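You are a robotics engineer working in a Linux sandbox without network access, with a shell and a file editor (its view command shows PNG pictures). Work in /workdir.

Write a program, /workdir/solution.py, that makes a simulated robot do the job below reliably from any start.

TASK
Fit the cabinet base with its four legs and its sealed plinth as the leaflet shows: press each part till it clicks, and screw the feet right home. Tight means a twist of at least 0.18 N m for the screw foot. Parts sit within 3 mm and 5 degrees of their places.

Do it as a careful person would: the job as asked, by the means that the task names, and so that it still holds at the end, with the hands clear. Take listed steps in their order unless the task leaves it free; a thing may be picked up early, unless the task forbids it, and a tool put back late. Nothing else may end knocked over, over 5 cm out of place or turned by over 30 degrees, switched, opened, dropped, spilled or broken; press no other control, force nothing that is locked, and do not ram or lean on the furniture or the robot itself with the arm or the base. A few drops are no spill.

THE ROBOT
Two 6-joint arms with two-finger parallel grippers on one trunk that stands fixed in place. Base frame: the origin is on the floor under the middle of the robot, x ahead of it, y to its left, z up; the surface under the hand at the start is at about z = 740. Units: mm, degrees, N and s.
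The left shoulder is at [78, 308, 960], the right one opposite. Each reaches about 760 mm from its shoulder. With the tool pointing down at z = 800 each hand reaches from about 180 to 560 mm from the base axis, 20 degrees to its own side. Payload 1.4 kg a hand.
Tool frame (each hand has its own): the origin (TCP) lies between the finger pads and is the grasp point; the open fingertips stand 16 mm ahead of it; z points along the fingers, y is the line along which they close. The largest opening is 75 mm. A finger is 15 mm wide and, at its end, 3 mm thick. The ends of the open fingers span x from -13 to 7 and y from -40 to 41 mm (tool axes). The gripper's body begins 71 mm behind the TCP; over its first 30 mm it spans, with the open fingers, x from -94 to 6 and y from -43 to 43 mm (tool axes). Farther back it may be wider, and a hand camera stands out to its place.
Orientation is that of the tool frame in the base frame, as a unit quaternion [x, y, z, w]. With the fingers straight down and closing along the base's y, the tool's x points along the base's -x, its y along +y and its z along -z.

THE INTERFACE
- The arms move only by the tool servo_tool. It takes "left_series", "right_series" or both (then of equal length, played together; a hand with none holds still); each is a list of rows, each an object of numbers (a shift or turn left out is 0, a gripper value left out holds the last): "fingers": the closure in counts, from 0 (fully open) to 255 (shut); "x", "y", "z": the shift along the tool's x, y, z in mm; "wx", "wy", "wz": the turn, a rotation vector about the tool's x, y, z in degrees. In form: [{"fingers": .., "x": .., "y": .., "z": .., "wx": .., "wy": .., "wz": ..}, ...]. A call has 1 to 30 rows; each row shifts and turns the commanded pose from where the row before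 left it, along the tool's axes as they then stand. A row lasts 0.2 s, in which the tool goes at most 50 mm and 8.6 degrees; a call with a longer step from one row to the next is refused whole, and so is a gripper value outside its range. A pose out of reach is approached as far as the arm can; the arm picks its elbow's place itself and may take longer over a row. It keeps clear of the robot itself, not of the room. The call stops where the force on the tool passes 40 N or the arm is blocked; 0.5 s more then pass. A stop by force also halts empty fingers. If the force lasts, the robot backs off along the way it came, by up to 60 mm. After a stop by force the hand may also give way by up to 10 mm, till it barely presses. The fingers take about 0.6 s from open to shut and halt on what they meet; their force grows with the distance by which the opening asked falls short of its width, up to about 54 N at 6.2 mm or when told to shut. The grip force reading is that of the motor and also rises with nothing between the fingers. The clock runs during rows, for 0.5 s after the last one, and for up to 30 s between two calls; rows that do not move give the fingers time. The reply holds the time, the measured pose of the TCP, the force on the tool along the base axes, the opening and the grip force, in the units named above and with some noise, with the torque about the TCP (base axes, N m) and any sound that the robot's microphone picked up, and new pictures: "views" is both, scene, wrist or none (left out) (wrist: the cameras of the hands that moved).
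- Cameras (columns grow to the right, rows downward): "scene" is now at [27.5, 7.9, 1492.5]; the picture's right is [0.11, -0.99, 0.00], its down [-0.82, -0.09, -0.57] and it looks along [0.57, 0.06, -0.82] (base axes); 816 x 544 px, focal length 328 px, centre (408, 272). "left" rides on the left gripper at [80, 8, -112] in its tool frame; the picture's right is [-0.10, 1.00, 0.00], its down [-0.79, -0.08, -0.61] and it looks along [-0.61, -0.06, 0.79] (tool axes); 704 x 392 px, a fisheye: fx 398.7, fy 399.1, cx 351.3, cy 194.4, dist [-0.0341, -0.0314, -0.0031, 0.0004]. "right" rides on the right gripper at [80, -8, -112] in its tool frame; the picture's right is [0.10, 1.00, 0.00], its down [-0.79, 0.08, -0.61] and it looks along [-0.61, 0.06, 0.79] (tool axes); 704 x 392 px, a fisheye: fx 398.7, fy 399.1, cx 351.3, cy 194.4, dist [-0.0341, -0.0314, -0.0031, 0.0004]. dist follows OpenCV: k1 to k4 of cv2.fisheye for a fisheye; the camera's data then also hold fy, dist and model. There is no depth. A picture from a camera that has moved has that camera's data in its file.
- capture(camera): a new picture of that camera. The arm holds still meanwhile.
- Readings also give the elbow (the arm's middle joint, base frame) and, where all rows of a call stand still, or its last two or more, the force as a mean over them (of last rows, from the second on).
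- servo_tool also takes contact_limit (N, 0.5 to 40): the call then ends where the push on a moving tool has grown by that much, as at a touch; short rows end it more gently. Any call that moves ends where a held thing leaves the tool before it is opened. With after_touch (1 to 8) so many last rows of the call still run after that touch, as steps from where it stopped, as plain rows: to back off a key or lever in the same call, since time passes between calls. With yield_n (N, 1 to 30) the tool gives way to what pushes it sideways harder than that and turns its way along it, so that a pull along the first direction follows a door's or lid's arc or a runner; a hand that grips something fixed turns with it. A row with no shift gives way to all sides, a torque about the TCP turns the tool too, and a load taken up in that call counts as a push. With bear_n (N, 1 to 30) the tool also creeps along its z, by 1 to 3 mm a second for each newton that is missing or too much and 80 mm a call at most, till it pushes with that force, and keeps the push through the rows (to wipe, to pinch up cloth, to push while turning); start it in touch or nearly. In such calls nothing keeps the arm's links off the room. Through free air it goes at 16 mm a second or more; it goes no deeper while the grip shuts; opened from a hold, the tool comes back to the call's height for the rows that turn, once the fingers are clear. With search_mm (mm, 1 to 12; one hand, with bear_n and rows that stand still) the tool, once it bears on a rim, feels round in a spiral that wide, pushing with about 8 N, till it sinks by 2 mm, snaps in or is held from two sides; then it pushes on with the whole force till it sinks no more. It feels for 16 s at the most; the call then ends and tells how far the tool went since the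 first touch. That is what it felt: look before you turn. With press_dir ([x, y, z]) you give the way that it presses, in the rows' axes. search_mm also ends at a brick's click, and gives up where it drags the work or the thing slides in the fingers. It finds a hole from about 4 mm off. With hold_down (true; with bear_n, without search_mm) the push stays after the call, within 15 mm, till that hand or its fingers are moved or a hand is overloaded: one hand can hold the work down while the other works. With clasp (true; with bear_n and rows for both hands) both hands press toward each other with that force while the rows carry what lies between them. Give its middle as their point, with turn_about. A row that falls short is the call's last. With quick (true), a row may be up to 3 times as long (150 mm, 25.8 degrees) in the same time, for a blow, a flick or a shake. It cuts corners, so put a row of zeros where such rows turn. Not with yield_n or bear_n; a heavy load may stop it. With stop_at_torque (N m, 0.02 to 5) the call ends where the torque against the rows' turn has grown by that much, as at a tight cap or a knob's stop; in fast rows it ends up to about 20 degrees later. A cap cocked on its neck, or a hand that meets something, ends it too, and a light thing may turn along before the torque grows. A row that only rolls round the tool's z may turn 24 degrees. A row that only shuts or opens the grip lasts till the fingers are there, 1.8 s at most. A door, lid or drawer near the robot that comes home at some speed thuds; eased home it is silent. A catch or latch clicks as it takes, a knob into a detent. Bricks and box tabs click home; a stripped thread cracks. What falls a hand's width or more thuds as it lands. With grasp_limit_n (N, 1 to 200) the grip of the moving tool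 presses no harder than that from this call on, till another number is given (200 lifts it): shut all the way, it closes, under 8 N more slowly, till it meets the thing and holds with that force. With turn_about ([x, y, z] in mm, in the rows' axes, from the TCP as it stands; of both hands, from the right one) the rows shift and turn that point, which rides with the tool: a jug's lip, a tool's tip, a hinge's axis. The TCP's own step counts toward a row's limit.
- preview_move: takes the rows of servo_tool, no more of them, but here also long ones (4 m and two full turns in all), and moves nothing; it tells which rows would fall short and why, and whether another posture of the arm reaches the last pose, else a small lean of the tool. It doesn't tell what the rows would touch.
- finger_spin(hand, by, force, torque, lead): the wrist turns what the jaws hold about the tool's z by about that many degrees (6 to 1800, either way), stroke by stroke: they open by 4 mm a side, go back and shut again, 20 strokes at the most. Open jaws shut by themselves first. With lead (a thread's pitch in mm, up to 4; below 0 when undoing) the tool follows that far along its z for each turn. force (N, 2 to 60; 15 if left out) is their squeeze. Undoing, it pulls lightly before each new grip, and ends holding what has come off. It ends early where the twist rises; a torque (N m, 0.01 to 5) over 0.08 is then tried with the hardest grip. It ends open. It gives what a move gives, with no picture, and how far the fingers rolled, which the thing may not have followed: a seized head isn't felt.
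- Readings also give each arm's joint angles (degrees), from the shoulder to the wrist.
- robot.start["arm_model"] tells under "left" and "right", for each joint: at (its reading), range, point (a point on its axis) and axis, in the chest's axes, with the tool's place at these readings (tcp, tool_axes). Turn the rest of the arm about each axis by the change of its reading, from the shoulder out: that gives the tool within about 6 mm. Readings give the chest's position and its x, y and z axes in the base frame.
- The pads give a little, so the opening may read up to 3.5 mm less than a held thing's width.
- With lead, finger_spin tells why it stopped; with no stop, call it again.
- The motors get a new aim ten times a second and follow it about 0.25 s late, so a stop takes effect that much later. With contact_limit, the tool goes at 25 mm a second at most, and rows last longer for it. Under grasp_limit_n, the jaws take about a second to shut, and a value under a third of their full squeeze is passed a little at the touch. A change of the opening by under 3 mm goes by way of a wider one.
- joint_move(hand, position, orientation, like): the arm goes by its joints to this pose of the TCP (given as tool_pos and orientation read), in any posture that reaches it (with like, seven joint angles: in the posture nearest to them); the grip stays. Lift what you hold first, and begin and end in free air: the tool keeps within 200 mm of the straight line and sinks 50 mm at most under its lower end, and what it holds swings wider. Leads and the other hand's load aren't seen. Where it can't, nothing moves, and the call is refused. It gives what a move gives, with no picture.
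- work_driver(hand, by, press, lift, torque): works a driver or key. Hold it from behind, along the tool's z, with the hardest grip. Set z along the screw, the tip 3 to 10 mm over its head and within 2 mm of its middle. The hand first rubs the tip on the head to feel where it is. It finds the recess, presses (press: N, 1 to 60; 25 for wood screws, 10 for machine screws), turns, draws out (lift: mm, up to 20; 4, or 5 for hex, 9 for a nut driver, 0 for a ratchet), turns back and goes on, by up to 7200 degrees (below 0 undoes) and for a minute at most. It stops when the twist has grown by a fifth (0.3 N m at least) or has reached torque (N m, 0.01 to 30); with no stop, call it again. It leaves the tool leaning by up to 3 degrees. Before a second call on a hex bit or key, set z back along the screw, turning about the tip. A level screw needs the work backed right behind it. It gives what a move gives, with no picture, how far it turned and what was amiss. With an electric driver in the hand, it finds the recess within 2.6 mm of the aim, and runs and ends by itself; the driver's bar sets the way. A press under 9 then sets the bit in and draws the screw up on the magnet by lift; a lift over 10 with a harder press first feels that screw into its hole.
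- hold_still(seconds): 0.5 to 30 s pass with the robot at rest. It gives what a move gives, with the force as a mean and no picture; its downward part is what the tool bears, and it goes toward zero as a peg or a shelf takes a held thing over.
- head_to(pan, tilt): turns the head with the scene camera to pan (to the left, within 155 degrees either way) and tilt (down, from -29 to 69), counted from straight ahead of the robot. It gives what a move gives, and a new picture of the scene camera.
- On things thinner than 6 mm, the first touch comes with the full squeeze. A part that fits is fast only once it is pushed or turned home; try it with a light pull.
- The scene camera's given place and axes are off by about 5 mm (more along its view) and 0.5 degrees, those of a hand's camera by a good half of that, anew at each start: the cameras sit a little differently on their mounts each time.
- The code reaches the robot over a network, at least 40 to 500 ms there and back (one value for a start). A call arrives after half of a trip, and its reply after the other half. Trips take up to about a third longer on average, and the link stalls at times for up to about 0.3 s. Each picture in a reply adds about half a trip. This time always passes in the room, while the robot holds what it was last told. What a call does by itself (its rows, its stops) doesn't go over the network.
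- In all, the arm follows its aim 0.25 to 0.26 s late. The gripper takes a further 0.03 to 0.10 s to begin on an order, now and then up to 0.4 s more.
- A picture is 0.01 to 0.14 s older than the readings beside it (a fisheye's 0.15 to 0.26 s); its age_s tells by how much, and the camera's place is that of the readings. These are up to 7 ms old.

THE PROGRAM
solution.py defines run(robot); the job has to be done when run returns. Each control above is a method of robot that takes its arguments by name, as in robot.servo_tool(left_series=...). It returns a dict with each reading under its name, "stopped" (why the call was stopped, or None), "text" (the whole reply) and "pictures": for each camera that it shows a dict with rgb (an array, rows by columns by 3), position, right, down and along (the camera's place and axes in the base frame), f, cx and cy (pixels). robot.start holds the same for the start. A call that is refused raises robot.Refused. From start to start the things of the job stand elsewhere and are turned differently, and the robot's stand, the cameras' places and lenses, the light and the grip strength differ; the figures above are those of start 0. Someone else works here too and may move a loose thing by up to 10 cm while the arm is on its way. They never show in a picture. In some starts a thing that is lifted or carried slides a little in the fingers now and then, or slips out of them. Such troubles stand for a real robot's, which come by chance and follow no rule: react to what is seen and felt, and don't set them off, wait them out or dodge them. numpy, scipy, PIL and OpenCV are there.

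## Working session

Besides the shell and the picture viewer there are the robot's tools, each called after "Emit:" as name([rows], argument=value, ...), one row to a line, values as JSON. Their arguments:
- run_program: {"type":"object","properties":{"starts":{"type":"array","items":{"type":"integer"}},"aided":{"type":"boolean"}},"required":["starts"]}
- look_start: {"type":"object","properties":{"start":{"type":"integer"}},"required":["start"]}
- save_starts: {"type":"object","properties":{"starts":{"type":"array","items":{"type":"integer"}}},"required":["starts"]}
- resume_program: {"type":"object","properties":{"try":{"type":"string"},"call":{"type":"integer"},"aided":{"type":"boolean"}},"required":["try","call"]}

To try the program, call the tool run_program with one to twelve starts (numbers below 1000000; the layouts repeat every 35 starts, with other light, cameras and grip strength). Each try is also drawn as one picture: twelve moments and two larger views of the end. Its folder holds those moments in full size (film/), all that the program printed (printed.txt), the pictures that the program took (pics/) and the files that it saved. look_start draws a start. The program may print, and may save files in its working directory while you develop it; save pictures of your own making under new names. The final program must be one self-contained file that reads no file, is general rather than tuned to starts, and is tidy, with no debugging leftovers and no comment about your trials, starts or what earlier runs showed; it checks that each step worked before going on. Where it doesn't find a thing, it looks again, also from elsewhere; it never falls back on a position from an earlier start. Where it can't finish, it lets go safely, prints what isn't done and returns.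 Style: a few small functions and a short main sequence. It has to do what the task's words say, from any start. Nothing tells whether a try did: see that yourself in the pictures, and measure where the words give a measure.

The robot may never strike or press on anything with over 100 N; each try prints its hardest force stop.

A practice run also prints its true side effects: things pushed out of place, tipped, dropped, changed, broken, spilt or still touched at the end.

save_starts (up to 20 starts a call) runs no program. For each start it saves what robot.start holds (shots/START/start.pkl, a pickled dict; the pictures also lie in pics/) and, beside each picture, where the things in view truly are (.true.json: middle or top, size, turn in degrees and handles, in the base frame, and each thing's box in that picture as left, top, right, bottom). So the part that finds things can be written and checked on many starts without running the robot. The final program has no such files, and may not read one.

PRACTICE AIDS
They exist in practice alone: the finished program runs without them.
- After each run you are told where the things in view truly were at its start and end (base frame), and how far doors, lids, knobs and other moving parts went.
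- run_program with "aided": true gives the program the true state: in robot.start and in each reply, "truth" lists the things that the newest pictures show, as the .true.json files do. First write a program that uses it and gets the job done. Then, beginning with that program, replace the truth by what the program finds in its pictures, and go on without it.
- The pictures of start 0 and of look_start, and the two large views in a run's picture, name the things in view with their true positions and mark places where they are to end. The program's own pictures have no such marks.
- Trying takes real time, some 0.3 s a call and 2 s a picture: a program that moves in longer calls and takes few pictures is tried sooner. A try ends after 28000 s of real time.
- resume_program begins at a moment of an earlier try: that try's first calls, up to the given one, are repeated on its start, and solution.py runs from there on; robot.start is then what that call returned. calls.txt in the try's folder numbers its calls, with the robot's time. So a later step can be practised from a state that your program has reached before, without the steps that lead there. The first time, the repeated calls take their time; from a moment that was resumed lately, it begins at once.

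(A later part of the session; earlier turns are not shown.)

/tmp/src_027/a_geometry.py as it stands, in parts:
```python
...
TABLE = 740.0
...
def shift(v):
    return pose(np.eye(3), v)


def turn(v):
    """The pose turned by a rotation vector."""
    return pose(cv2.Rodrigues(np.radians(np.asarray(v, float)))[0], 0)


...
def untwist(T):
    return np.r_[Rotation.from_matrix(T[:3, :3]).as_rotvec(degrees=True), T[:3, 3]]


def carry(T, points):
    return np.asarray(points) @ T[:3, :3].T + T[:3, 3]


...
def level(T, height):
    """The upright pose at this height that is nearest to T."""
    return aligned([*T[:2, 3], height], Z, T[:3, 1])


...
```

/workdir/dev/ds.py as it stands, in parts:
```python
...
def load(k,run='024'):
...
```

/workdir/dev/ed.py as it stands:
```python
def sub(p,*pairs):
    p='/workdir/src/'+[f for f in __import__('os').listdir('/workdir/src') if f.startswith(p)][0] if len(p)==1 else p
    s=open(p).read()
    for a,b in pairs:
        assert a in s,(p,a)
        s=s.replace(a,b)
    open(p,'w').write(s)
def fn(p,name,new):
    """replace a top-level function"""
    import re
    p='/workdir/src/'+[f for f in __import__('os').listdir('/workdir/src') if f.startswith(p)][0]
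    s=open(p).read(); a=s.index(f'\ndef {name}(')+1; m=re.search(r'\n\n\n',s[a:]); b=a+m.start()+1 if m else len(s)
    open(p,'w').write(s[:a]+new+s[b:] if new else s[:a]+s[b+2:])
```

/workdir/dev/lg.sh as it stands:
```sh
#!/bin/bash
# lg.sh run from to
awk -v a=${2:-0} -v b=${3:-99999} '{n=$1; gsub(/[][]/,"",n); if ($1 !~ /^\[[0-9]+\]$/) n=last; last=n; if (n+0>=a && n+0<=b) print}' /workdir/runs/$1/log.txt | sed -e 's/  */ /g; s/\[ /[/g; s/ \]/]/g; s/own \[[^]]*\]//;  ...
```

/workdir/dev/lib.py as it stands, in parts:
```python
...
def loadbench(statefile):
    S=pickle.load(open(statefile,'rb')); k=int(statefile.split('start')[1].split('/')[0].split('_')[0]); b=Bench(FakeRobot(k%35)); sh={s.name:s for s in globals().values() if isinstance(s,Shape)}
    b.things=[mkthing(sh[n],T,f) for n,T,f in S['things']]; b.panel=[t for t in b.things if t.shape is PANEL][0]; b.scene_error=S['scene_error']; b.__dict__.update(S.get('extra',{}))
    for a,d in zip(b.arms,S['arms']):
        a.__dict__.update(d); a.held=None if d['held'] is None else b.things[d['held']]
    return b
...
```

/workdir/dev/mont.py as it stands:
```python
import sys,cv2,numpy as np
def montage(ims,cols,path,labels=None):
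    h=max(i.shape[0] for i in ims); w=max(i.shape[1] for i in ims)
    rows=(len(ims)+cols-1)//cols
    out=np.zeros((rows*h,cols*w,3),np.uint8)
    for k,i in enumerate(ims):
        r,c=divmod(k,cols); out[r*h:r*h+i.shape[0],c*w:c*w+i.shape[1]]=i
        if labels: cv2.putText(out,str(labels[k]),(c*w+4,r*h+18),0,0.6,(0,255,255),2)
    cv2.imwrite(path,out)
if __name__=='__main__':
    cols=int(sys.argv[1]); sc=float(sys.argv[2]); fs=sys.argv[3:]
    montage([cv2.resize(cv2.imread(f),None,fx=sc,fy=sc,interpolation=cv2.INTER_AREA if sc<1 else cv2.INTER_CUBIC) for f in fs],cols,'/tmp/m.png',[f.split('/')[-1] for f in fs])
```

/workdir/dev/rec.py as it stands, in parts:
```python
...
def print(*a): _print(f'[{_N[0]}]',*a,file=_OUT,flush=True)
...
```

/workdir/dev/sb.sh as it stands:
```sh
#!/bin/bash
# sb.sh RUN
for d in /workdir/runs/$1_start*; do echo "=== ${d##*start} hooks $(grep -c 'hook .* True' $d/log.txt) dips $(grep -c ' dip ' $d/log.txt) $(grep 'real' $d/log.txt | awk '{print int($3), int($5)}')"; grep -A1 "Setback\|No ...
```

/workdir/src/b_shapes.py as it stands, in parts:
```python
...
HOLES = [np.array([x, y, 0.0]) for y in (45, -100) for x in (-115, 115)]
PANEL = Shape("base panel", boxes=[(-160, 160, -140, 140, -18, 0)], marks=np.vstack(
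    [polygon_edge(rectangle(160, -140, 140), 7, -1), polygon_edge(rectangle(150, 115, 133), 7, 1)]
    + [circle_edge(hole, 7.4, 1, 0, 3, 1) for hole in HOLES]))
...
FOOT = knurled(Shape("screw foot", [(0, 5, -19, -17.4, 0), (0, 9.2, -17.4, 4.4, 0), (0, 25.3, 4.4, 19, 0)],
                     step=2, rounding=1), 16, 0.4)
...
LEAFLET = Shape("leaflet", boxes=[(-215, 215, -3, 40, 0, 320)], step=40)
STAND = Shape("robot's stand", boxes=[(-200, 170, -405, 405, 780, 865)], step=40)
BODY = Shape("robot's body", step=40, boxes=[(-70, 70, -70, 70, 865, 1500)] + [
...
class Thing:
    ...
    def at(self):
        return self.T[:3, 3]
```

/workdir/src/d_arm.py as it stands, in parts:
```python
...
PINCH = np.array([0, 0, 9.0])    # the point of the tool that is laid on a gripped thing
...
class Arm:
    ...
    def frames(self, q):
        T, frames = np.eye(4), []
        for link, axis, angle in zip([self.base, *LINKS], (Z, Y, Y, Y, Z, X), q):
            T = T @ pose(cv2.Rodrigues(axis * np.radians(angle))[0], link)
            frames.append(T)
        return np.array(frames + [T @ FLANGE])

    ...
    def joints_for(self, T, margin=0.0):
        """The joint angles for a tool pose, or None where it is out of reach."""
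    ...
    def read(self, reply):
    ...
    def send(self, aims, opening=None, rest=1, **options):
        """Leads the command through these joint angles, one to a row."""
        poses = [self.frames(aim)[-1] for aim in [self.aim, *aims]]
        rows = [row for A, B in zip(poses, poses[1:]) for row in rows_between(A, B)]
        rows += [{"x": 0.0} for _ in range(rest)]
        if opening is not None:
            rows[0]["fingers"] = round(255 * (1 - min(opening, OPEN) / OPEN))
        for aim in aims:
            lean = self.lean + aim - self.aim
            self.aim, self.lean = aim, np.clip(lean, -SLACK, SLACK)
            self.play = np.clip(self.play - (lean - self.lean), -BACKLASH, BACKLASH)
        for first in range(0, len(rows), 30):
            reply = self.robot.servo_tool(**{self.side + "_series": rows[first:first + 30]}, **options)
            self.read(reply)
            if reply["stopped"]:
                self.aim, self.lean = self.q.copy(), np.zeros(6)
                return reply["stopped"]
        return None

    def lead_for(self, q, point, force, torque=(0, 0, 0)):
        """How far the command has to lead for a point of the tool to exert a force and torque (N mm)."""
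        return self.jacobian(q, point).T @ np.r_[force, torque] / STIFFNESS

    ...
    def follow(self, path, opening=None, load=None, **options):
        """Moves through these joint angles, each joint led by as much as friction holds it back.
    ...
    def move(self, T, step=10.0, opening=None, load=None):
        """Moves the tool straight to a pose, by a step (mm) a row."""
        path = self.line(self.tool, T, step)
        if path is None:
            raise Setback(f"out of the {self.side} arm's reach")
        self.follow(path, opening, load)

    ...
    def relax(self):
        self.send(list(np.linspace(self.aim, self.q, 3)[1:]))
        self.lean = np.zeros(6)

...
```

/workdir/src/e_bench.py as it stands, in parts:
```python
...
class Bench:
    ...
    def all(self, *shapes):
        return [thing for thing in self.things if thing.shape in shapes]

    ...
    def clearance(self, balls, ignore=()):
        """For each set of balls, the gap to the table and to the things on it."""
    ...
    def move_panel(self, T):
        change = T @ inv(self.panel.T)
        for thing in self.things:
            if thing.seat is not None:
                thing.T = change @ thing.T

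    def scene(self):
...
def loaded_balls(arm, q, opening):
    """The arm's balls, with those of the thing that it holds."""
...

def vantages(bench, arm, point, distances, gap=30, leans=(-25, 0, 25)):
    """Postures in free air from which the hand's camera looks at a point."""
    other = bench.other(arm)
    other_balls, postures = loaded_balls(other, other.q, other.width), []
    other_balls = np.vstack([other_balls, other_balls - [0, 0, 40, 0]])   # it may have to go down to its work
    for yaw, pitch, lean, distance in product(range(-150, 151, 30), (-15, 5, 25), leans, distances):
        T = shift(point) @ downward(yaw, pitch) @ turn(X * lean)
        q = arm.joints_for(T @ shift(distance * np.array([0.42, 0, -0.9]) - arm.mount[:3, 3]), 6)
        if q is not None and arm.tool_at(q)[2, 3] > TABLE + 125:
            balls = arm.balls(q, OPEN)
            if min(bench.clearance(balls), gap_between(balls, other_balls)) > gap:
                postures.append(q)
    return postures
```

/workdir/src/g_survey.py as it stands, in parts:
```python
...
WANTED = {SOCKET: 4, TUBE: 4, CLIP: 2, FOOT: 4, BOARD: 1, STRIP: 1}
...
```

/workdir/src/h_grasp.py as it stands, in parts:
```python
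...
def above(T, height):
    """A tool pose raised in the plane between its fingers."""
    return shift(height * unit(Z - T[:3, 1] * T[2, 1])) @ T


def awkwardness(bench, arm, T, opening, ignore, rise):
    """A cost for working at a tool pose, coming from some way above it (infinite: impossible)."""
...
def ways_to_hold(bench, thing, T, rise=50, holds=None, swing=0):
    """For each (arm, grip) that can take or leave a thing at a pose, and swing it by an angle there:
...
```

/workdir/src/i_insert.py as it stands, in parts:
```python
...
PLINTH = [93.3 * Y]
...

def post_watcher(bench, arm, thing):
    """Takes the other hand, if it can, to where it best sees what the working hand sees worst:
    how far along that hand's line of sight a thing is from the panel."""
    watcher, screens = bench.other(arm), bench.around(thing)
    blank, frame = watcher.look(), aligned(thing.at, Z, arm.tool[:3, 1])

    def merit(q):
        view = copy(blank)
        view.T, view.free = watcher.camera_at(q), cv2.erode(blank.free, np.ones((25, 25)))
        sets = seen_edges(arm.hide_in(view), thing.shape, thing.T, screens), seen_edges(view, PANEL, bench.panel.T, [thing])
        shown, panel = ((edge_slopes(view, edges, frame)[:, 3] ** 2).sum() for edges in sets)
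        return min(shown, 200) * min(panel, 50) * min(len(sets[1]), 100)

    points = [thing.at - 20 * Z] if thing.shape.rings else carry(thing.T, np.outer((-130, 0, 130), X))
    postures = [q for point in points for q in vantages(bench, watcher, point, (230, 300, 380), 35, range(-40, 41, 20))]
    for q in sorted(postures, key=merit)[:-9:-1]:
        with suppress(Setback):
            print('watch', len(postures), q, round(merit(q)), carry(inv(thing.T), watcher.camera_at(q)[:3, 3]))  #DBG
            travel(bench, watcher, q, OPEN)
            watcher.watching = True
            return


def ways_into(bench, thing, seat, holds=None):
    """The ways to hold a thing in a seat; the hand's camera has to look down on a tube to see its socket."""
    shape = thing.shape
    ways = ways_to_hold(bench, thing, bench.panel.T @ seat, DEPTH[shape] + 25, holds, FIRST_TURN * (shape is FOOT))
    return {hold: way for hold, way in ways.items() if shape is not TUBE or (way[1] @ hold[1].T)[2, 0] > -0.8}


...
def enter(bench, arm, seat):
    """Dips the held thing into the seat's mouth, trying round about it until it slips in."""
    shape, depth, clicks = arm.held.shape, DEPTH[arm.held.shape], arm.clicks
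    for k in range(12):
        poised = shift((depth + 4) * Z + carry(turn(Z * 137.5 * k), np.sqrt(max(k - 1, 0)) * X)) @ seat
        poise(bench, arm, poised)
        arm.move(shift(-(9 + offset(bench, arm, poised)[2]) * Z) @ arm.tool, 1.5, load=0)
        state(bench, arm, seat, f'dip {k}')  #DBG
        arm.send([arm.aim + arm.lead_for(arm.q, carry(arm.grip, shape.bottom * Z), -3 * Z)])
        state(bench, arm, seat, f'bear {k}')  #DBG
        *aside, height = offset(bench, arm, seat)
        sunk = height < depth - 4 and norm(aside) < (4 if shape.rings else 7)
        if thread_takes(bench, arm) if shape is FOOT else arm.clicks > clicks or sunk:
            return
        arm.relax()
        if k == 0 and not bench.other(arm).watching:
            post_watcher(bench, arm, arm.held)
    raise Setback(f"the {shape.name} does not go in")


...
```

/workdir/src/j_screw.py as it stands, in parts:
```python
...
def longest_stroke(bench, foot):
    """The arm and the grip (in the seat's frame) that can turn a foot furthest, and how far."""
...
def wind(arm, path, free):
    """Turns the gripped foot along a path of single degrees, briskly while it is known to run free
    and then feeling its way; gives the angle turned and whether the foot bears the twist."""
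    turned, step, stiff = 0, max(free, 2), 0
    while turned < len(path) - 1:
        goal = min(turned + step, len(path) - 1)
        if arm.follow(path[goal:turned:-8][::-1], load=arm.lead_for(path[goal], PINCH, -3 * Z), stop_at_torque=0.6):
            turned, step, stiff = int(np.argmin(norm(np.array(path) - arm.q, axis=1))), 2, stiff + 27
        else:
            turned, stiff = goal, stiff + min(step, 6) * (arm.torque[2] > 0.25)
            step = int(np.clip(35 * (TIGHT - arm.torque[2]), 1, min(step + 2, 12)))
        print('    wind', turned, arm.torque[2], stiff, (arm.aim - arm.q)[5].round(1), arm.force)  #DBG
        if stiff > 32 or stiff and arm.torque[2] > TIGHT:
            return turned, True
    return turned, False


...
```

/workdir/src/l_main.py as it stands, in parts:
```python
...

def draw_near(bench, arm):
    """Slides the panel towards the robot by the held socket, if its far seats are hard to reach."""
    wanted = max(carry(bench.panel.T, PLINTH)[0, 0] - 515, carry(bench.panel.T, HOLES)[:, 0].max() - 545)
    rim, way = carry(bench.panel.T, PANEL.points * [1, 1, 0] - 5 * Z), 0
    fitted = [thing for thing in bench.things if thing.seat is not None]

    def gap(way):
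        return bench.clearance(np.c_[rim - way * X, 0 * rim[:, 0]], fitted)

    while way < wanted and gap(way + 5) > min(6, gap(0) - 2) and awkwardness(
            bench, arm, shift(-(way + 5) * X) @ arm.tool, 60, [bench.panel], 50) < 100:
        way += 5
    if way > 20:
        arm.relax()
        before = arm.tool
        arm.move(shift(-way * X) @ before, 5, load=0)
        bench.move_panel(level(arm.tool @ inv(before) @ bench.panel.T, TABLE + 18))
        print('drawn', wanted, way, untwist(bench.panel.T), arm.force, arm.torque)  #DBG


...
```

```bash
cd /workdir; cat dev/lib.py dev/t68.py; cat dev/dry.py; cat dev/rec.py
```

```text
import glob,sys,pickle,json,os
os.environ['OMP_NUM_THREADS']='1'; os.environ['OPENBLAS_NUM_THREADS']='1'
sys.path.insert(0,'/workdir/dev')
for _f in sorted(glob.glob('/workdir/src/*.py')): exec(compile(open(_f).read(),_f,'exec'))
from mont import montage
np.set_printoptions(precision=2,suppress=True,linewidth=200)
def loadpic(f):
    d=json.load(open(f[:-4]+'.json')); d['rgb']=cv2.imread(f)[...,::-1]; return View(d)
def draw(view,items,size=300,gamma=.6,pad=1.25,flip=True,screens=()):
    px=[view.project(seen_edges(view,s,T,screens)[:,:3]) for s,T in items]
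    a=np.vstack(px)
    if not len(a): a=np.array([[0,0],[700,390.]])
    c=(a.min(0)+a.max(0))/2; r=max(10,(a.max(0)-a.min(0)).max()/2*pad); k=size/2/r*(-1 if flip and view.lens is not None else 1)
    M=np.array([[k,0,size/2-k*c[0]],[0,k,size/2-k*c[1]]])
    im=(view.rgb[...,::-1]/255)**gamma*255; im[view.free<.5,0]+=40
    im=np.ascontiguousarray(np.clip(cv2.warpAffine(np.float32(im),M,(size,size),flags=cv2.INTER_CUBIC),0,255).astype(np.uint8))
    for p,col in zip(px,[(0,0,255),(0,255,0),(255,255,0),(0,255,255)]*9):
        for u in p@M[:,:2].T+M[:,2]: cv2.circle(im,tuple(int(x*8) for x in u),7,col,-1,cv2.LINE_AA,3)
    return im
class FakeRobot:
    def __init__(s,k): s.start=pickle.load(open(f'/workdir/shots/{k}/start.pkl','rb'))
def runviews(R):
    L,V=pickle.load(open(R+'/log.pkl','rb'))
    fs=sorted([f for f in glob.glob(R+'/pics/*.png') if 'scene' not in f and not os.path.basename(f).startswith('000')],key=lambda f:int(os.path.basename(f).split('_')[0]))
    fs=fs[-len(V):]
    for f,v in zip(fs,V): v['f']=f
    return L,V
def getview(v,arm=None):
    w=loadpic(v['f']); w.q=v['q']; w.n=v['n']
    if arm: arm.register(w,v['w'])
    return w
def replay(R,side):
    """yield (call no, aim, q, reply) by integrating rows"""
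    k=int(R.split('start')[1].split('_')[0]); L,V=pickle.load(open(R+'/log.pkl','rb')); a=Arm(FakeRobot(k%35),side); T=a.frames(a.q)[-1]
    for i,(n,kk,r) in enumerate(L):
        if n=='servo_tool' and side+'_series' in kk:
            for row in kk[side+'_series']: T=T@twist([row.get(c,0) for c in ('wx','wy','wz','x','y','z')])
            a.read(r); yield i+1,a.joints_for(T),a.q.copy(),r,a
def loadbench(statefile):
    S=pickle.load(open(statefile,'rb')); k=int(statefile.split('start')[1].split('/')[0].split('_')[0]); b=Bench(FakeRobot(k%35)); sh={s.name:s for s in globals().values() if isinstance(s,Shape)}
    b.things=[mkthing(sh[n],T,f) for n,T,f in S['things']]; b.panel=[t for t in b.things if t.shape is PANEL][0]; b.scene_error=S['scene_error']; b.__dict__.update(S.get('extra',{}))
    for a,d in zip(b.arms,S['arms']):
        a.__dict__.update(d); a.held=None if d['held'] is None else b.things[d['held']]
    return b
def viewsof(R,b):
    L,V=runviews(R); D={v['n']:v for v in V}
    return (lambda n: getview(D[n],b.arms[D[n]['side']=='right'])),D
def show(*a,**k): pass
def mkthing(s,T,f):
    if not isinstance(f,tuple): f=(np.eye(4) if s is PANEL else None,False)
    return Thing(s,T,f[0] if f[0] is None or s is PANEL else min(SEATS[s],key=lambda x:apart(x,f[0])),f[1])
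from scn import *
import re
np.set_printoptions(precision=0)
for R in sys.argv[1:]:
    R='/workdir/runs/'+R; L,V=pickle.load(open(R+'/log.pkl','rb')); c=0; last=-9
    for i,(n,k,r) in enumerate(L):
        m=re.search(r'(\w+) hand out of reach.*\((row.*)\)',r['text'])
        if not m: continue
        c+=1
        if i-last<15 and c>3: last=i; continue
        last=i
        b=benchat(R,i+1)
        for a in b.arms: a.read(r)
        a=b.arms[m[1]=='right']; A,B=[x.balls(x.q,x.width) for x in (a,b.other(a))]; G=norm(A[:,None,:3]-B[:,:3],axis=-1)-A[:,3:]-B[:,3]; p,j=np.unravel_index(G.argmin(),G.shape)
        g=BODY.distance(A[:,:3])-A[:,3]; s=STAND.distance(A[:,:3])-A[:,3]
        print(R[-2:],i+1,m[1],len(k[m[1]+'_series']),m[2].replace('the arm would meet the',''),'arms',G.min().round(),p-len(A),j-len(B),'body',g.min().round(),g.argmin()-len(A),'stand',s.min().round(),s.argmin()-len(A),a.q,b.other(a).q)
        if c>25: break
from ds import *
import traceback
sh={s.name:s for s in list(globals().values()) if isinstance(s,Shape)}
k=int(sys.argv[1]); b,sc,C,V=load(k); b.things=[mkthing(sh[n],T,False) for n,T in pickle.load(open(f'/tmp/things{k}.pkl','rb'))]; b.panel=b.all(PANEL)[0]
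for t in b.all(*COLOURS): t.T=resting(b,t).T
class R(FakeRobot):
    class Refused(Exception): pass
    n=0; rows=0
    def servo_tool(s,**kk):
        side='left' if 'left_series' in kk else 'right'; m=s.m[side]; a=b.arms[side=='right']; T=m.frames(m.q)[-1]; s.n+=1; s.rows+=len(kk[side+'_series'])
        for row in kk[side+'_series']:
            T=T@twist([row.get(c,0) for c in ('wx','wy','wz','x','y','z')])
            if 'fingers' in row: m.width=max(75*(1-row['fingers']/255),s.w if row['fingers']==255 else 0)
        q=m.joints_for(T); m.q=a.aim.copy() if q is None else q; j=np.zeros(7); q=m.q-a.lean; j[JOINTS]=q*m.signs+UPRIGHT
        st=[f.name for f in traceback.extract_stack()]
        return {side+'_joint angles':j,side+'_tool_pos':m.frames(q)[-1,:3,3],side+'_grip_width':m.width,side+'_force':[0,0,0],side+'_torque':[0,0,.9*('wind' in st and CHANCE.random()<.3 and any(t.turned>1250 and not t.home for t in b.things))],'text':'snap'*('push' in st and a.held.shape not in(CLIP,BOARD)),'stopped':'x' if CHANCE.random()<.006 else None}
r=R(k); r.m={s:Arm(r,s) for s in('left','right')}; b.robot=r
for a in b.arms: r.m[a.side].errors[1]=-SAG; a.robot=r; a.q=r.m[a.side].q.copy(); a.aim=a.q.copy()
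def look(a): v=copy(V[1]); v.free=np.ones_like(v.free); v.q=a.q; return a.register(v,a.width)
Arm.look=look; lib.fit=lambda v,s,T,*a,**k: Fit(T,.8,99,np.eye(6)); lib.likeliest=lambda v,s,T,*a,**k:[(-abs(untwist(inv(b.panel.T)@T)[2]),T)]
th=lib.take_hold
def take(b,a,t,g):
    r.w=g.width
    try: th(b,a,t,g)
    except Setback: print(a.width,untwist(inv(t.T@g.T)@a.tool),a.aim-a.q,r.m[a.side].q-a.aim); raise
lib.take_hold=take; ALL=list(b.things)
def stock(b,s): b.things=list(ALL)
lib.take_stock=stock; lib.tr=lib.state=lib.checkpoint=lambda *a:0; lib.resume=lambda r,x:b; lib.PATIENCE=int(sys.argv[2]); lib.traceback=traceback
tt=lib.thread_takes; lib.thread_takes=lambda *a: tt(*a) or True
lib.print=lambda *a: str(a[0]).startswith((' ','pick','choose','plan')) or print(*a)
of=lib.offset; lib.offset=lambda *a: of(*a)*[.1,.1,1]; lib.best_fit=lambda f: list(f)[-1]
run(r); print(r.n,'calls',r.rows*.2+r.n*.8,'s')
# ---- development harness
import pickle, sys, time, traceback
np.set_printoptions(precision=1,suppress=True,linewidth=200)
_LOG=[]; _VIEWS=[]; _OUT=open('log.txt','w'); _print=print
def print(*a): _print(f'[{_N[0]}]',*a,file=_OUT,flush=True)
_N=[0]; TRUTH={}
class Rec:
    def __init__(s,r): s._r=r; s.start=r.start; s.Refused=r.Refused; TRUTH['t']=r.start.get('truth')
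    def __getattr__(s,n):
        def f(**k):
            r=getattr(s._r,n)(**k); _N[0]+=1
            if r.get('truth'): TRUTH['t']=r['truth']
            _LOG.append((n,k,{a:b for a,b in r.items() if a!='pictures'}))
            ex=[l for l in r['text'].split('\n') if not l.startswith(('t:','left_','right_','chest','head','taken','stops so far','left joints','right joints'))]
            if ex or r['stopped']: print('   >>',ex,r['stopped'])
            return r
        return f
_look=Arm.look
def _l(s,*a,**k):
    v=_look(s,*a,**k); _VIEWS.append(dict(n=_N[0],side=s.side,T=v.T,q=v.q,tool=v.tool,w=s.width,truth=TRUTH['t'])); v.n=_N[0]; return v
Arm.look=_l
def show(name,view,items,size=420,gamma=.6,pad=1.3,screens=()):
    px=[view.project(seen_edges(view,s,T,screens if k else ())[:,:3]) for k,(s,T) in enumerate(items)]
    a=np.vstack([p for p,(s,T) in zip(px,items) if s is not PANEL or len(items)==1])
    if not len(a): a=np.array([[0,0],[700,390.]])
    c=(a.min(0)+a.max(0))/2; r=max(10,(a.max(0)-a.min(0)).max()/2*pad); k=size/2/r*(-1 if view.lens is not None else 1)
    M=np.array([[k,0,size/2-k*c[0]],[0,k,size/2-k*c[1]]])
    im=(view.rgb[...,::-1]/255)**gamma*255; im[view.free<.5,0]+=25
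    im=np.ascontiguousarray(np.clip(cv2.warpAffine(np.float32(im),M,(size,size),flags=cv2.INTER_CUBIC),0,255).astype(np.uint8))
    for p,col in zip(px,[(0,0,255),(0,255,0),(255,255,0),(0,255,255)]*9):
        for u in p@M[:,:2].T+M[:,2]: cv2.circle(im,tuple(int(x*8) for x in u),7,col,-1,cv2.LINE_AA,3)
    cv2.imwrite(f'd{_N[0]:04d}_{name}.jpg',im)
def dump(bench,name='state'):
    pickle.dump(dict(n=_N[0],things=[(t.shape.name,t.T,(t.seat,t.home)) for t in bench.things],scene_error=bench.scene_error,extra=dict(table=bench.table,bare=bench.bare),
        arms=[{**{k:getattr(a,k) for k in('errors','mount','aim','lean','play','grip')},'held':bench.things.index(a.held) if a.held in bench.things else None} for a in bench.arms]),open(f'{name}{_N[0]:04d}.pkl','wb'))
def restore(robot,S):
    from numpy import array
    robot.start.setdefault('arm_model',S['arm_model']); robot.start['pictures']={h:dict(rgb=np.zeros((9,9,3)),f=1,cx=0,cy=0,position=[0,0,0],along=[0,0,1.],down=[0,1.,0]) for h in('left','right')}
    b=Bench(robot); sh={s.name:s for s in globals().values() if isinstance(s,Shape)}
    b.things=[mkthing(sh[n],T,f) for n,T,f in S['things']]; b.panel=[t for t in b.things if t.shape is PANEL][0]; b.scene_error=S['scene_error']; b.__dict__.update(S.get('extra',{}))
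    for a,d in zip(b.arms,S['arms']):
        a.__dict__.update(d); a.held=None if d['held'] is None else b.things[d['held']]
    _N[0]=S['n']; return b
def harness(main):
    def run(robot):
        t0=time.time(); c0=time.process_time()
        try: main(Rec(robot))
        except Exception: print(traceback.format_exc()); _print('EXC',traceback.format_exc()[-300:])
        print('real',time.time()-t0,'cpu',time.process_time()-c0,'pics',len(_VIEWS))
        pickle.dump((_LOG,_VIEWS),open('log.pkl','wb'))
    return run
def true_things(truth):
    sh={s.name:s for s in (SOCKET,TUBE,FOOT,CLIP,BOARD)}; out=[]
    for t in truth:
        if t['name'] in sh:
            T=shift(t['centre'])@turn(Z*t['yaw'])@shift({'plinth clip':-8.5*Y,'plinth board':5*Y}.get(t['name'],0*Y)); out.append(Thing(sh[t['name']],T))
    return out
def mkthing(s,T,f):
    if not isinstance(f,tuple): f=(np.eye(4) if s is PANEL else None,False)
    return Thing(s,T,f[0] if f[0] is None or s is PANEL else min(SEATS[s],key=lambda x:apart(x,f[0])),f[1])
```

```bash
cd /workdir; dev/sb.sh 029 | awk '/=== 49/,/=== 50/' | head -14; cd dev; python t68.py 029_start49 | cut -c1-200 | head -8; grep -h ">>.*stop" ../runs/029_start*/log.txt | sed 's/.*\] //; s/[0-9.]\+/N/g' | sort | uniq -c | sort -rn | head
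```

```text
=== 49 hooks 0 dips 60 4569 267
[498] Setback: the screw foot is not where it was  @put_in, pick_up, look_again]
[529] Setback: the right arm was stopped in row 15 (right hand): the force on the tool passed its limit at 44 N (the readings are from after the stop); the commanded pose
[912] Setback: the screw foot is not where it was  @screw_home]
[1089] Setback: the screw foot does not go in  @put_in, insert, enter]
[1248] Setback: the screw foot does not go in  @put_in, insert, enter]
[1390] Setback: the screw foot does not go in  @put_in, insert, enter]
[1543] Setback: the screw foot does not go in  @put_in, insert, enter]
    if _LOG[-1][2][t]>TMAX or sum(t.home for t in b.things)>=NMAX: raise KeyError(stop)
                                                                     ^^^^^^^^^^^^^^^^^^^^^^
KeyError: stop
=== 50 hooks 1 dips 15 3150 174
49 479 right 2 row 1:  robot's body; short by 2.0 mm and 8.0 degrees arms 404.0 -3 -7 body 19.0 -18 stand 1.0 -63 [ 60. -11.  57.  50. -14. -75.] [75. -1. 16. 65.  0.  0.]
49 480 right 3 row 2:  robot's body; short by 1.0 mm and 8.0 degrees arms 404.0 -3 -7 body 19.0 -18 stand 1.0 -63 [ 60. -11.  57.  50. -14. -75.] [75. -1. 16. 65.  0.  0.]
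49 481 right 3 row 1:  robot's body; short by 1.0 mm and 4.0 degrees arms 404.0 -3 -7 body 19.0 -18 stand 1.0 -63 [ 60. -11.  57.  50. -14. -75.] [75. -1. 16. 65.  0.  0.]
49 496 right 30 row 3:  robot's body; short by 1.0 mm and 4.0 degrees arms 421.0 -1 -7 body -11.0 -23 stand 38.0 -77 [  55.  -31.   54.   63.  -12. -112.] [75. -1. 16. 65.  0.  0.]
49 519 right 8 row 2: joint 4 at its end (1 is at the shoulder); short by 39.0 mm and 4.0 degrees arms 660.0 -7 -7 body 138.0 -7 stand 173.0 -7 [-15.  63. -65.  87.  21. -20.] [75. -1. 16. 64.  0. -0.
49 805 left 4 row 1:  robot's body; short by 6.0 mm and 5.0 degrees arms 270.0 -8 -7 body 39.0 -8 stand -0.0 -79 [-56.  32.   4.  62. -16. -72.] [-75.   0.  19.  61.   0.   0.]
      7 stopped in row N (left hand): the torque grew by the amount asked; the commanded pose is now the measured one
      1 stopped in row N (right hand): the force on the tool passed its limit at N N (the readings are from after the stop); the commanded pose is now the measured one
      1 stopped in row N (left hand): the held thing left the tool; the commanded pose is now the measured one
```

```bash
cd /workdir/dev; cat > e1.py <<'EOF'
from ed import *
sub('d',('''        """Leads the command through these joint angles, one to a row."""
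        poses = [self.frames(aim)[-1] for aim in [self.aim, *aims]]
''','''        """Leads the command through these joint angles, one to a row; tells what stopped it, if anything."""
        poses, lead = [self.frames(aim)[-1] for aim in [self.aim, *aims]], self.aim - self.q
'''),('''                return reply["stopped"]
        return None
''','''                return reply["stopped"]
            if "out of reach" in reply["text"]:
                self.aim = self.q + lead
                return "kept short of its aim"
        return None
'''))
sub('j',('''        if arm.follow(path[goal:turned:-8][::-1], load=arm.lead_for(path[goal], PINCH, -3 * Z), stop_at_torque=0.6):
            turned, step, stiff = int(np.argmin(norm(np.array(path) - arm.q, axis=1))), 2, stiff + 27
''','''        stopped = arm.follow(path[goal:turned:-8][::-1], load=arm.lead_for(path[goal], PINCH, -3 * Z), stop_at_torque=0.6)
        if stopped:
            turned, step, stiff = int(np.argmin(norm(np.array(path) - arm.q, axis=1))), 2, stiff + 27
            if "torque" not in stopped:
                break
'''))
EOF
python e1.py; sed -n '/^def spin/,/^def resists/p' ../src/j_screw.py | head -3; W=200 ./lg.sh 029_start49 798 812; python - <<'EOF'
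import pickle
L,V=pickle.load(open('/workdir/runs/029_start49/log.pkl','rb'))
print(L[804][2]['text'][:400]); print([k for k in L[804][2]])
EOF
```

```text
def spin(arm, T, grip, angle, step, lead=0.0):
    """As much as can be reached of the path that turns a grip clockwise about a pose's axis."""
    path = []
[800] panel 0.96 53 [-0. -0. 0.2 3.1 -0.5 -0.1]
[804] foot 805 50.2 ([([179, -51, 852], -135, 1)], [([296, -146], -80.0)])
[805] >> ["left hand out of reach, approached as far as the arm can: row 1 (row 1: the arm would meet the robot's body; short by 6.0 mm and 5.0 degrees)"] None
[805] wind 23 0.15 0 20.1 [-0.8 3.8 -0.2]
[809] panel 0.84 102 [-0.1 0.1 0.1 -0.7 0.7 0.4]
[812] >> ["left hand out of reach, approached as far as the arm can: row 7 (row 7: the arm would meet the robot's body; short by 2.0 mm and 3.0 degrees)"] None
t: 1455.2
left_tool_pos: [184.5, -39.1, 874.7]
left_orientation: [-0.151, 0.976, -0.003, -0.155]
left_force: [-0.8, 3.8, -0.2]
left_torque: [-0.13, -0.09, 0.15]
left_grip_width: 50.2
left_grasp_force: 52.2
left_joint angles: [55.9, 31.5, 0.0, 93.7, 62.3, 73.7, 72.4]
left_elbow: [149.0, 169.0, 1185.0]
left hand out of reach, approached as far as the arm can: row 1 (row 1: the arm would meet the rob
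['stopped', 'text', 't', 'left_tool_pos', 'left_orientation', 'left_force', 'left_torque', 'left_grip_width', 'left_grasp_force', 'left_joint angles', 'left_elbow', 'left hand out of reach, approached as far as the arm can', 'right_tool_pos', 'right_orientation', 'right_force', 'right_torque', 'right_grip_width', 'right_grasp_force', 'right_joint angles', 'right_elbow', "left joints allow a turn about the tool's z of", 'chest position', 'chest axes', 'head pan, tilt', 'stops so far', 'truth']
```

```bash
cd /workdir/dev; cat scn.py | head -40; cat > t70.py <<'EOF'
from scn import *
for k in range(35):
    tr=json.load(open(glob.glob(f'/workdir/shots/{k}/pics/*scene.true.json')[0]))
    tr=tr if isinstance(tr,list) else tr.get('things',tr)
    p=[t for t in tr if 'panel' in t['name']][0]
    T=shift(p['centre'])@turn(Z*p['yaw']); H=carry(T,HOLES)
    print(k,p['centre'][:2],p['yaw'],'holes x',H[:,0].min().round(),H[:,0].max().round(),'y',H[H[:,0].argmin(),1].round(),'plinth',carry(T,PLINTH)[0,:2].round(),end=' | ' if k%2==0 else '\n')
EOF
python t70.py
```

```text
from lib import *
def scenes(R):
    """(call no, view file, reply) of scene captures"""
    L,V=pickle.load(open(R+'/log.pkl','rb'))
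    fs=sorted([f for f in glob.glob(R+'/pics/*scene.png') if not os.path.basename(f).startswith('000')],key=lambda f:int(os.path.basename(f).split('_')[0]))
    cs=[(i+1,r) for i,(n,k,r) in enumerate(L) if n=='capture' and k['camera']=='scene']
    out=[]; last=None
    for (n,r),f in zip(cs,fs[-len(cs):]):
        q=next(x[2] for x in L[n-1::-1] if 'left_joint angles' in x[2])
        out.append((n,f,r,q))
    return out
def sceneview(b,f,q):
    v=loadpic(f); v.T=v.T@b.scene_error
    for a in b.arms: a.read(q); a.hide_in(v)
    v.hide(STAND.points,4); return v
def parked(b): return all(abs(a.q-READY-[75*a.outward,0,0,0,0,0]).max()<5 for a in b.arms)
def benchat(R,n):
    fs=sorted(glob.glob(R+'/state*.pkl')); f=[f for f in fs if int(f[-8:-4])>=n] or fs[-1:]
    return loadbench(f[0])
def truepanel(tr):
    p=[t for t in tr if 'panel' in t['name']][0]; P=shift(p['centre'])@turn(Z*p['yaw'])
    pts=np.array([t['centre'] for t in tr if t['name']=='leg tube' and t['centre'][2]==803],float)
    H=np.array([min(HOLES,key=lambda h:norm((carry(P,h)-x)[:2])) for x in pts]+[[0,0,0.]]); pts=np.vstack([pts,p['centre']])
    a=(H-H.mean(0))@[1,1j,0]; c=(pts-pts.mean(0))@[1,1j,0]; T=turn(Z*np.degrees(np.angle((c*a.conj()).sum())))
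    return shift((pts.mean(0)-carry(T,H.mean(0)))*[1,1,0]+758*Z)@T
0 [502.0, -48.0] 11.0 holes x 381.0 634.0 y -26.0 plinth [484.  44.] | 1 [328.0, -54.0] -90.0 holes x 228.0 373.0 y 61.0 plinth [421. -54.]
2 [377.0, -26.0] -85.0 holes x 267.0 432.0 y 80.0 plinth [470. -18.] | 3 [329.0, -52.0] -88.0 holes x 225.0 378.0 y 59.0 plinth [422. -49.]
4 [461.0, -109.0] -95.0 holes x 351.0 516.0 y -215.0 plinth [ 554. -117.] | 5 [426.0, 54.0] -83.0 holes x 313.0 485.0 y 156.0 plinth [519.  65.]
6 [477.0, 3.0] -90.0 holes x 377.0 522.0 y 118.0 plinth [570.   3.] | 7 [426.0, -96.0] -90.0 holes x 326.0 471.0 y 19.0 plinth [519. -96.]
8 [364.0, -41.0] -87.0 holes x 258.0 415.0 y 69.0 plinth [457. -36.] | 9 [420.0, -44.0] -86.0 holes x 312.0 473.0 y 64.0 plinth [513. -37.]
10 [353.0, -39.0] -87.0 holes x 247.0 404.0 y 71.0 plinth [446. -34.] | 11 [320.0, -94.0] -86.0 holes x 212.0 373.0 y 14.0 plinth [413. -87.]
12 [395.0, 9.0] -93.0 holes x 289.0 446.0 y -101.0 plinth [488.   4.] | 13 [504.0, 50.0] -99.0 holes x 387.0 566.0 y -48.0 plinth [596.  35.]
14 [311.0, -101.0] -94.0 holes x 203.0 364.0 y -209.0 plinth [ 404. -108.] | 15 [373.0, -37.0] -91.0 holes x 271.0 420.0 y -150.0 plinth [466. -39.]
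16 [420.0, -64.0] -91.0 holes x 318.0 467.0 y -177.0 plinth [513. -66.] | 17 [398.0, 10.0] -90.0 holes x 298.0 443.0 y 125.0 plinth [491.  10.]
18 [321.0, -41.0] -85.0 holes x 211.0 376.0 y 65.0 plinth [414. -33.] | 19 [389.0, 13.0] -93.0 holes x 283.0 440.0 y -97.0 plinth [482.   8.]
20 [412.0, -43.0] -95.0 holes x 302.0 467.0 y -149.0 plinth [505. -51.] | 21 [397.0, -66.0] -91.0 holes x 295.0 444.0 y -179.0 plinth [490. -68.]
22 [380.0, -87.0] -91.0 holes x 278.0 427.0 y -200.0 plinth [473. -89.] | 23 [422.0, -43.0] 90.0 holes x 377.0 522.0 y -158.0 plinth [329. -43.]
24 [309.0, -42.0] -94.0 holes x 201.0 362.0 y -150.0 plinth [402. -49.] | 25 [517.0, -25.0] -1.0 holes x 400.0 633.0 y -123.0 plinth [519.  68.]
26 [369.0, -45.0] -90.0 holes x 269.0 414.0 y 70.0 plinth [462. -45.] | 27 [455.0, -50.0] -90.0 holes x 355.0 500.0 y 65.0 plinth [548. -50.]
28 [463.0, -6.0] -180.0 holes x 348.0 578.0 y -51.0 plinth [463. -99.] | 29 [436.0, 5.0] -93.0 holes x 330.0 487.0 y -105.0 plinth [529.   0.]
30 [432.0, -265.0] -89.0 holes x 330.0 479.0 y -152.0 plinth [ 525. -263.] | 31 [420.0, -10.0] -89.0 holes x 318.0 467.0 y 103.0 plinth [513.  -8.]
32 [308.0, -64.0] -88.0 holes x 204.0 357.0 y 47.0 plinth [401. -61.] | 33 [392.0, -18.0] -90.0 holes x 292.0 437.0 y 97.0 plinth [485. -18.]
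34 [385.0, -101.0] -91.0 holes x 283.0 432.0 y -214.0 plinth [ 478. -103.] | 
```

```bash
cd /workdir/dev; python - <<'EOF'
from ed import *
sub('b',('(-200, 170, -405, 405, 780, 865)','(-200, 175, -405, 405, 780, 870)'))
EOF
ls ../runs | grep "^02[4-9]" | tr '\n' ' '; cat > t71.py <<'EOF'
from scn import *
import lib
for R in sys.argv[1:]:
    fs=sorted(glob.glob(f'/workdir/runs/{R}/state*.pkl')); out=[]
    for box in (170,865),(175,870):
        STAND.boxes=[(-200,box[0],-405,405,780,box[1])]
        b=loadbench(fs[0]); near=[t for t in b.all(*WANTED) if t.at[0]<290]
        s=[(t.shape.name[-4:],int(t.at[0]),len(ways_to_hold(b,t,t.T))) for t in near]
        b=loadbench(fs[-1]); st=[]
        for f in b.all(FOOT):
            if f.seat is not None and f.at[0]<260:
                try: st.append((int(f.at[0]),longest_stroke(b,f)[2],len(ways_into(b,f,f.seat))))
                except Setback: st.append((int(f.at[0]),None))
        print(R,box[0],' '.join(f'{a}{x}:{n}' for a,x,n in s),st)
EOF
python t71.py 029_start46 029_start53 029_start59 029_start49 2>&1 | cut -c1-260
```

```text
024_start10 024_start12 024_start19 024_start22 024_start24 024_start28 024_start29 024_start3 024_start30 024_start31 024_start34 024_start4 025_start1 025_start11 025_start14 025_start16 025_start19 025_start2 025_start22 025_start3 025_start5 025_start7 025_start8 025_start9 026_start0 026_start10 026_start12 026_start13 026_start20 026_start22 026_start25 026_start28 026_start29 026_start4 026_start6 026_start9 027_start1 027_start19 027_start21 027_start23 027_start25 027_start27 027_start28 027_start29 027_start3 027_start30 027_start31 027_start34 028_start21 028_start23 028_start28 028_start34 029_start37 029_start40 029_start42 029_start43 029_start46 029_start49 029_start50 029_start51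 029_start52 029_start53 029_start59 029_start61 029_start46 170 tube225:14 tube216:7 cket211:5 [(215, 240.0, 18), (230, 242.5, 14)]
029_start46 175 tube225:14 tube216:5 cket211:5 [(215, 150.0, 16), (230, 242.5, 13)]
029_start53 170 foot226:11 tube227:14 cket224:6 cket289:9 cket201:7 [(237, 252.5, 16), (215, 240.0, 17)]
029_start53 175 foot226:11 tube227:13 cket224:5 cket289:9 cket201:7 [(237, 252.5, 15), (215, 160.0, 15)]
029_start59 170 tube222:15 cket222:5 tube218:7 [(216, 230.0, 19), (202, 82.5, 9)]
029_start59 175 tube222:15 cket222:4 tube218:6 [(216, 230.0, 17), (202, 62.5, 7)]
029_start49 170 cket232:10 tube231:9 [(225, 222.5, 9)]
029_start49 175 cket232:10 tube231:9 [(225, 222.5, 8)]
```

```bash
cd /workdir/dev; grep -n "vantages(\|post_watcher(\|draw_near" ../src/*.py | cut -c1-170; cat > e2.py <<'EOF'
from ed import *
sub('e',('''def vantages(bench, arm, point, distances, gap=30, leans=(-25, 0, 25)):
    """Postures in free air from which the hand's camera looks at a point."""
    other = bench.other(arm)
    other_balls, postures = loaded_balls(other, other.q, other.width), []
    other_balls = np.vstack([other_balls, other_balls - [0, 0, 40, 0]])   # it may have to go down to its work
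''','''def vantages(bench, arm, point, distances, gap=30, leans=(-25, 0, 25), planned=()):
    """Postures in free air from which the hand's camera looks at a point; they also keep clear
    of the postures planned for the other arm."""
    other, postures = bench.other(arm), []
    other_balls = np.vstack([loaded_balls(other, q, other.width) for q in (other.q, *planned) if q is not None])
'''))
sub('i',('''def post_watcher(bench, arm, thing):
    """Takes the other hand, if it can, to where it best sees what the working hand sees worst:
    how far along that hand's line of sight a thing is from the panel."""
''','''def post_watcher(bench, arm, thing, goal):
    """Takes the other hand, if it can, to where it best sees what a hand on its way to a goal sees worst:
    how far along that hand's line of sight a thing is from the panel."""
'''),('''    postures = [q for point in points for q in vantages(bench, watcher, point, (230, 300, 380), 35, range(-40, 41, 20))]
''','''    planned = [arm.joints_for(above(goal, up)) for up in (0, 40)]
    postures = [q for point in points
                for q in vantages(bench, watcher, point, (230, 300, 380), 35, range(-40, 41, 20), planned)]
'''),('''        post_watcher(bench, arm, thing)
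    check_grip''','''        post_watcher(bench, arm, thing, place @ inv(arm.grip))
    check_grip'''),('post_watcher(bench, arm, arm.held)','post_watcher(bench, arm, arm.held, bench.panel.T @ seat @ inv(arm.grip))'))
sub('l',('''    post_watcher(bench, arm, thing)
''','''    post_watcher(bench, arm, thing, same @ grip.T)
'''),('draw_near(bench, arm)\n    if not','slide_panel(bench, arm)\n    if not'))
fn('l','draw_near','''def slide_panel(bench, arm):
    """Slides the panel by the held socket, if some of its seats are too far from the robot or too near it."""
    holes, plinth = (carry(bench.panel.T, places)[:, 0] for places in (HOLES, PLINTH))
    wanted = max(235 - holes.min(), 0) + min(515 - plinth.max(), 545 - holes.max(), 0)
    rim, way, step = carry(bench.panel.T, PANEL.points * [1, 1, 0] - 5 * Z), 0, 5 * np.sign(wanted)
    fitted = [thing for thing in bench.things if thing.seat is not None]

    def gap(way):
        return bench.clearance(np.c_[rim + way * X, 0 * rim[:, 0]], fitted)

    while abs(way) < abs(wanted) and gap(way + step) > min(6, gap(0) - 2) and awkwardness(
            bench, arm, shift((way + step) * X) @ arm.tool, 60, [bench.panel], 50) < 100:
        way += step
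    if abs(way) > 20:
        arm.relax()
        before = arm.tool
        arm.move(shift(way * X) @ before, 5, load=0)
        bench.move_panel(level(arm.tool @ inv(before) @ bench.panel.T, TABLE + 18))
        print('drawn', wanted, way, untwist(bench.panel.T), arm.force, arm.torque)  #DBG
''')
EOF
python e2.py; W=210 ./lg.sh 029_start42 0 99999 | grep -n "hook\|ease\|push" | tail -70 | cut -d: -f2- | sed 's/F \[.*//' | grep -v "ease" | tail -42
```

```text
../src/e_bench.py:146:def vantages(bench, arm, point, distances, gap=30, leans=(-25, 0, 25)):
../src/f_calibrate.py:44:    options = [q for q in vantages(bench, arm, bench.panel.at, (310, 370, 440), 45) if arm.tool_at(q)[2, 3] > 900]
../src/g_survey.py:137:    postures = [q for point in points for q in vantages(bench, arm, point, (210, 270, 340))]
../src/i_insert.py:53:def post_watcher(bench, arm, thing):
../src/i_insert.py:67:    postures = [q for point in points for q in vantages(bench, watcher, point, (230, 300, 380), 35, range(-40, 41, 20))]
../src/i_insert.py:93:        post_watcher(bench, arm, thing)
../src/i_insert.py:132:            post_watcher(bench, arm, arm.held)
../src/l_main.py:47:def draw_near(bench, arm):
../src/l_main.py:71:        draw_near(bench, arm)
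../src/l_main.py:112:    post_watcher(bench, arm, thing)
[988] push 10 [-3.8 2.5 5.1] rot [-1.1 0.2 -0.2] 
[991] push 11.5 [-3.9 2.4 3.9] rot [-1.2 0.4 -0.3] 
[994] push 13 [-3.7 1.9 2.4] rot [-0.2 0.5 -0.3] 
[997] push 15 [-4.2 0.5 1.9] rot [-0.5 0.6 -0.5] 
[1001] hook -1 -1 True [-44.6 -0.2 11.7]
[1003] hooking [-6.8 10.1 21.6] rot [6.4 -5.3 0.3] 
[1004] hooking [18.5 9.9 19.2] rot [8.2 -5.1 0.2] 
[1005] hooking [11.1 8.1 13.2] rot [2. -3.1 -0.3] 
[1011] push 8.5 [9.7 4.8 4.] rot [2.3 0.6 0.2] 
[1015] push 10 [10.4 2.9 3.1] rot [1.8 0.9 0.3] 
[1020] push 11.5 [8.3 0.9 2.4] rot [2.4 0.8 -0.] 
[1024] push 13 [8.9 -1.5 1.7] rot [2.7 0.8 -0.1] 
[1026] push 15 [8.1 1.9 0.5] rot [2.1 0.9 0.] 
[1030] hook 1 1 False [-46.7 0.1 12.4]
[1030] hook 1 -1 True [-46.7 0.1 12.4]
[1032] hooking [-6.5 -12.7 19.2] rot [6.1 4.5 -0.2] 
[1033] hooking [20.2 -13.6 20.9] rot [8.5 4.3 -0.4] 
[1034] hooking [7.5 -16.1 10.4] rot [1.1 0.6 0.1] 
[1037] push 8.5 [-1.6 1.2 5.] rot [0.4 0.8 -0.] 
[1040] push 10 [-3.2 1.9 3.8] rot [-0.1 0.8 0.1] 
[1042] push 11.5 [-3.4 -0.5 3.] rot [-0.1 0.8 0.] 
[1049] push 13 [-3.1 3. -3.5] rot [-1. 1.4 0.4] 
[1051] push 15 [-4.1 0.1 -4.5] rot [-0.6 1.3 0.2] 
[1055] hook -1 1 True [-46.2 -0.1 12.7]
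[1057] hooking [6.9 11. 12.6] rot [-6.5 -4.7 -0.2] 
[1058] hooking [-5.4 12. 14.3] rot [-5.4 -5.4 -0.4] 
[1059] hooking [0.9 10.7 4.9] rot [0.2 -2.6 0.1] 
[1066] push 8.5 [-1. 3.9 -4.7] rot [-0.8 0.6 0.3] 
```

```bash
cd /workdir/dev; cat > t72.py <<'EOF'
import glob,re,sys
for R in sys.argv[1:]:
  for f in sorted(glob.glob(f'/workdir/runs/{R}_start*/log.txt')):
    s=open(f).read(); parts=re.split(r'hook (-?1) (-?1) True (\[.*?\])',s)
    pitch=re.findall(r'plan sealing strip (\w+).*pitch (\d+)',s)
    for i in range(1,len(parts),4):
        t=parts[i+3]; H=[re.findall(r'-?[\d.]+',x) for x in re.findall(r'hooking (\[.*?\] rot \[.*?\])',t)][:3]; P=re.findall(r'push ([\d.]+) (\[.*?\])',t.split('centre')[0])
        print(f.split('/')[3][:3],f.split('start')[1][:2].strip('/'),pitch[-1][0][0],pitch[-1][1],'end',parts[i],'side',parts[i+1],'|',' ; '.join(' '.join(h[:4]) for h in H[:2]),'|',len(P),' '.join(P[-1][1].strip('[]').split()) if P else '','SNAP' if 'snap' in t else '')
EOF
python t72.py 028 029
```

```text
028 21 l 30 end -1 side 1 | 8.8 11.3 21.6 -5.7 ; -0.7 9.6 24.2 -3.9 | 2 -1.1 1.4 -4. SNAP
028 23 l 10 end -1 side 1 | 5.8 12.4 17.7 -6.2 ; -2.7 12.2 11.1 -4.7 | 1 0.5 0.4 0.3 SNAP
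028 28 l 20 end -1 side 1 | -11.5 8. 21.5 -6. ; -12.5 -2.3 14.2 -4.5 | 2 -4.7 -1.5 -2.5 SNAP
029 37 l 20 end -1 side 1 | 6.1 12.4 20.6 -6. ; -5.7 9.1 16.6 -5.4 | 1 -0.6 1.7 0. SNAP
029 40 l 20 end -1 side 1 | 5.1 13.8 20. -6. ; -6.5 11.7 14.5 -5.2 | 1 -1.1 1.4 -0.4 SNAP
029 42 l 40 end -1 side 1 | 8.2 9. 18.5 -5.6 ; -8.1 11. 16.4 -5.9 | 5 -4.2 0.5 1.9 
029 42 l 40 end -1 side -1 | -6.8 10.1 21.6 6.4 ; 18.5 9.9 19.2 8.2 | 5 8.1 1.9 0.5 
029 42 l 40 end 1 side -1 | -6.5 -12.7 19.2 6.1 ; 20.2 -13.6 20.9 8.5 | 5 -4.1 0.1 -4.5 
029 42 l 40 end -1 side 1 | 6.9 11. 12.6 -6.5 ; -5.4 12. 14.3 -5.4 | 1 -1. 3.9 -4.7 SNAP
029 43 l 20 end -1 side 1 | 6.6 10.6 21.3 -5.9 ; -4.6 10.3 16.9 -5.1 | 1 -0.8 4.6 -0.5 SNAP
029 46 l 20 end 1 side -1 | -5.3 -14.1 19.3 6.6 ; 10.4 -13.8 22.3 7.4 | 2 -2.3 0.4 -0.7 SNAP
029 50 l 20 end -1 side 1 | 8.1 10.9 22.3 -5.4 ; -5.7 10.9 19.4 -5.1 | 1 -1.3 3.8 -0.9 SNAP
029 53 l 20 end -1 side 1 | 7.5 12.9 18.6 -5.8 ; -6.3 9.4 12. -5.8 | 1 0.1 1.3 -0.5 SNAP
029 59 l 20 end -1 side 1 | 8.5 10.6 17.5 -6.2 ; -4.3 9.6 14.3 -5.6 | 1 -0.2 1.4 -0.7 SNAP
029 61 l 20 end -1 side 1 | 5.4 13.6 19.5 -6.2 ; -5.4 10. 15.2 -5.8 | 1 -1.9 1.5 -2. SNAP
```

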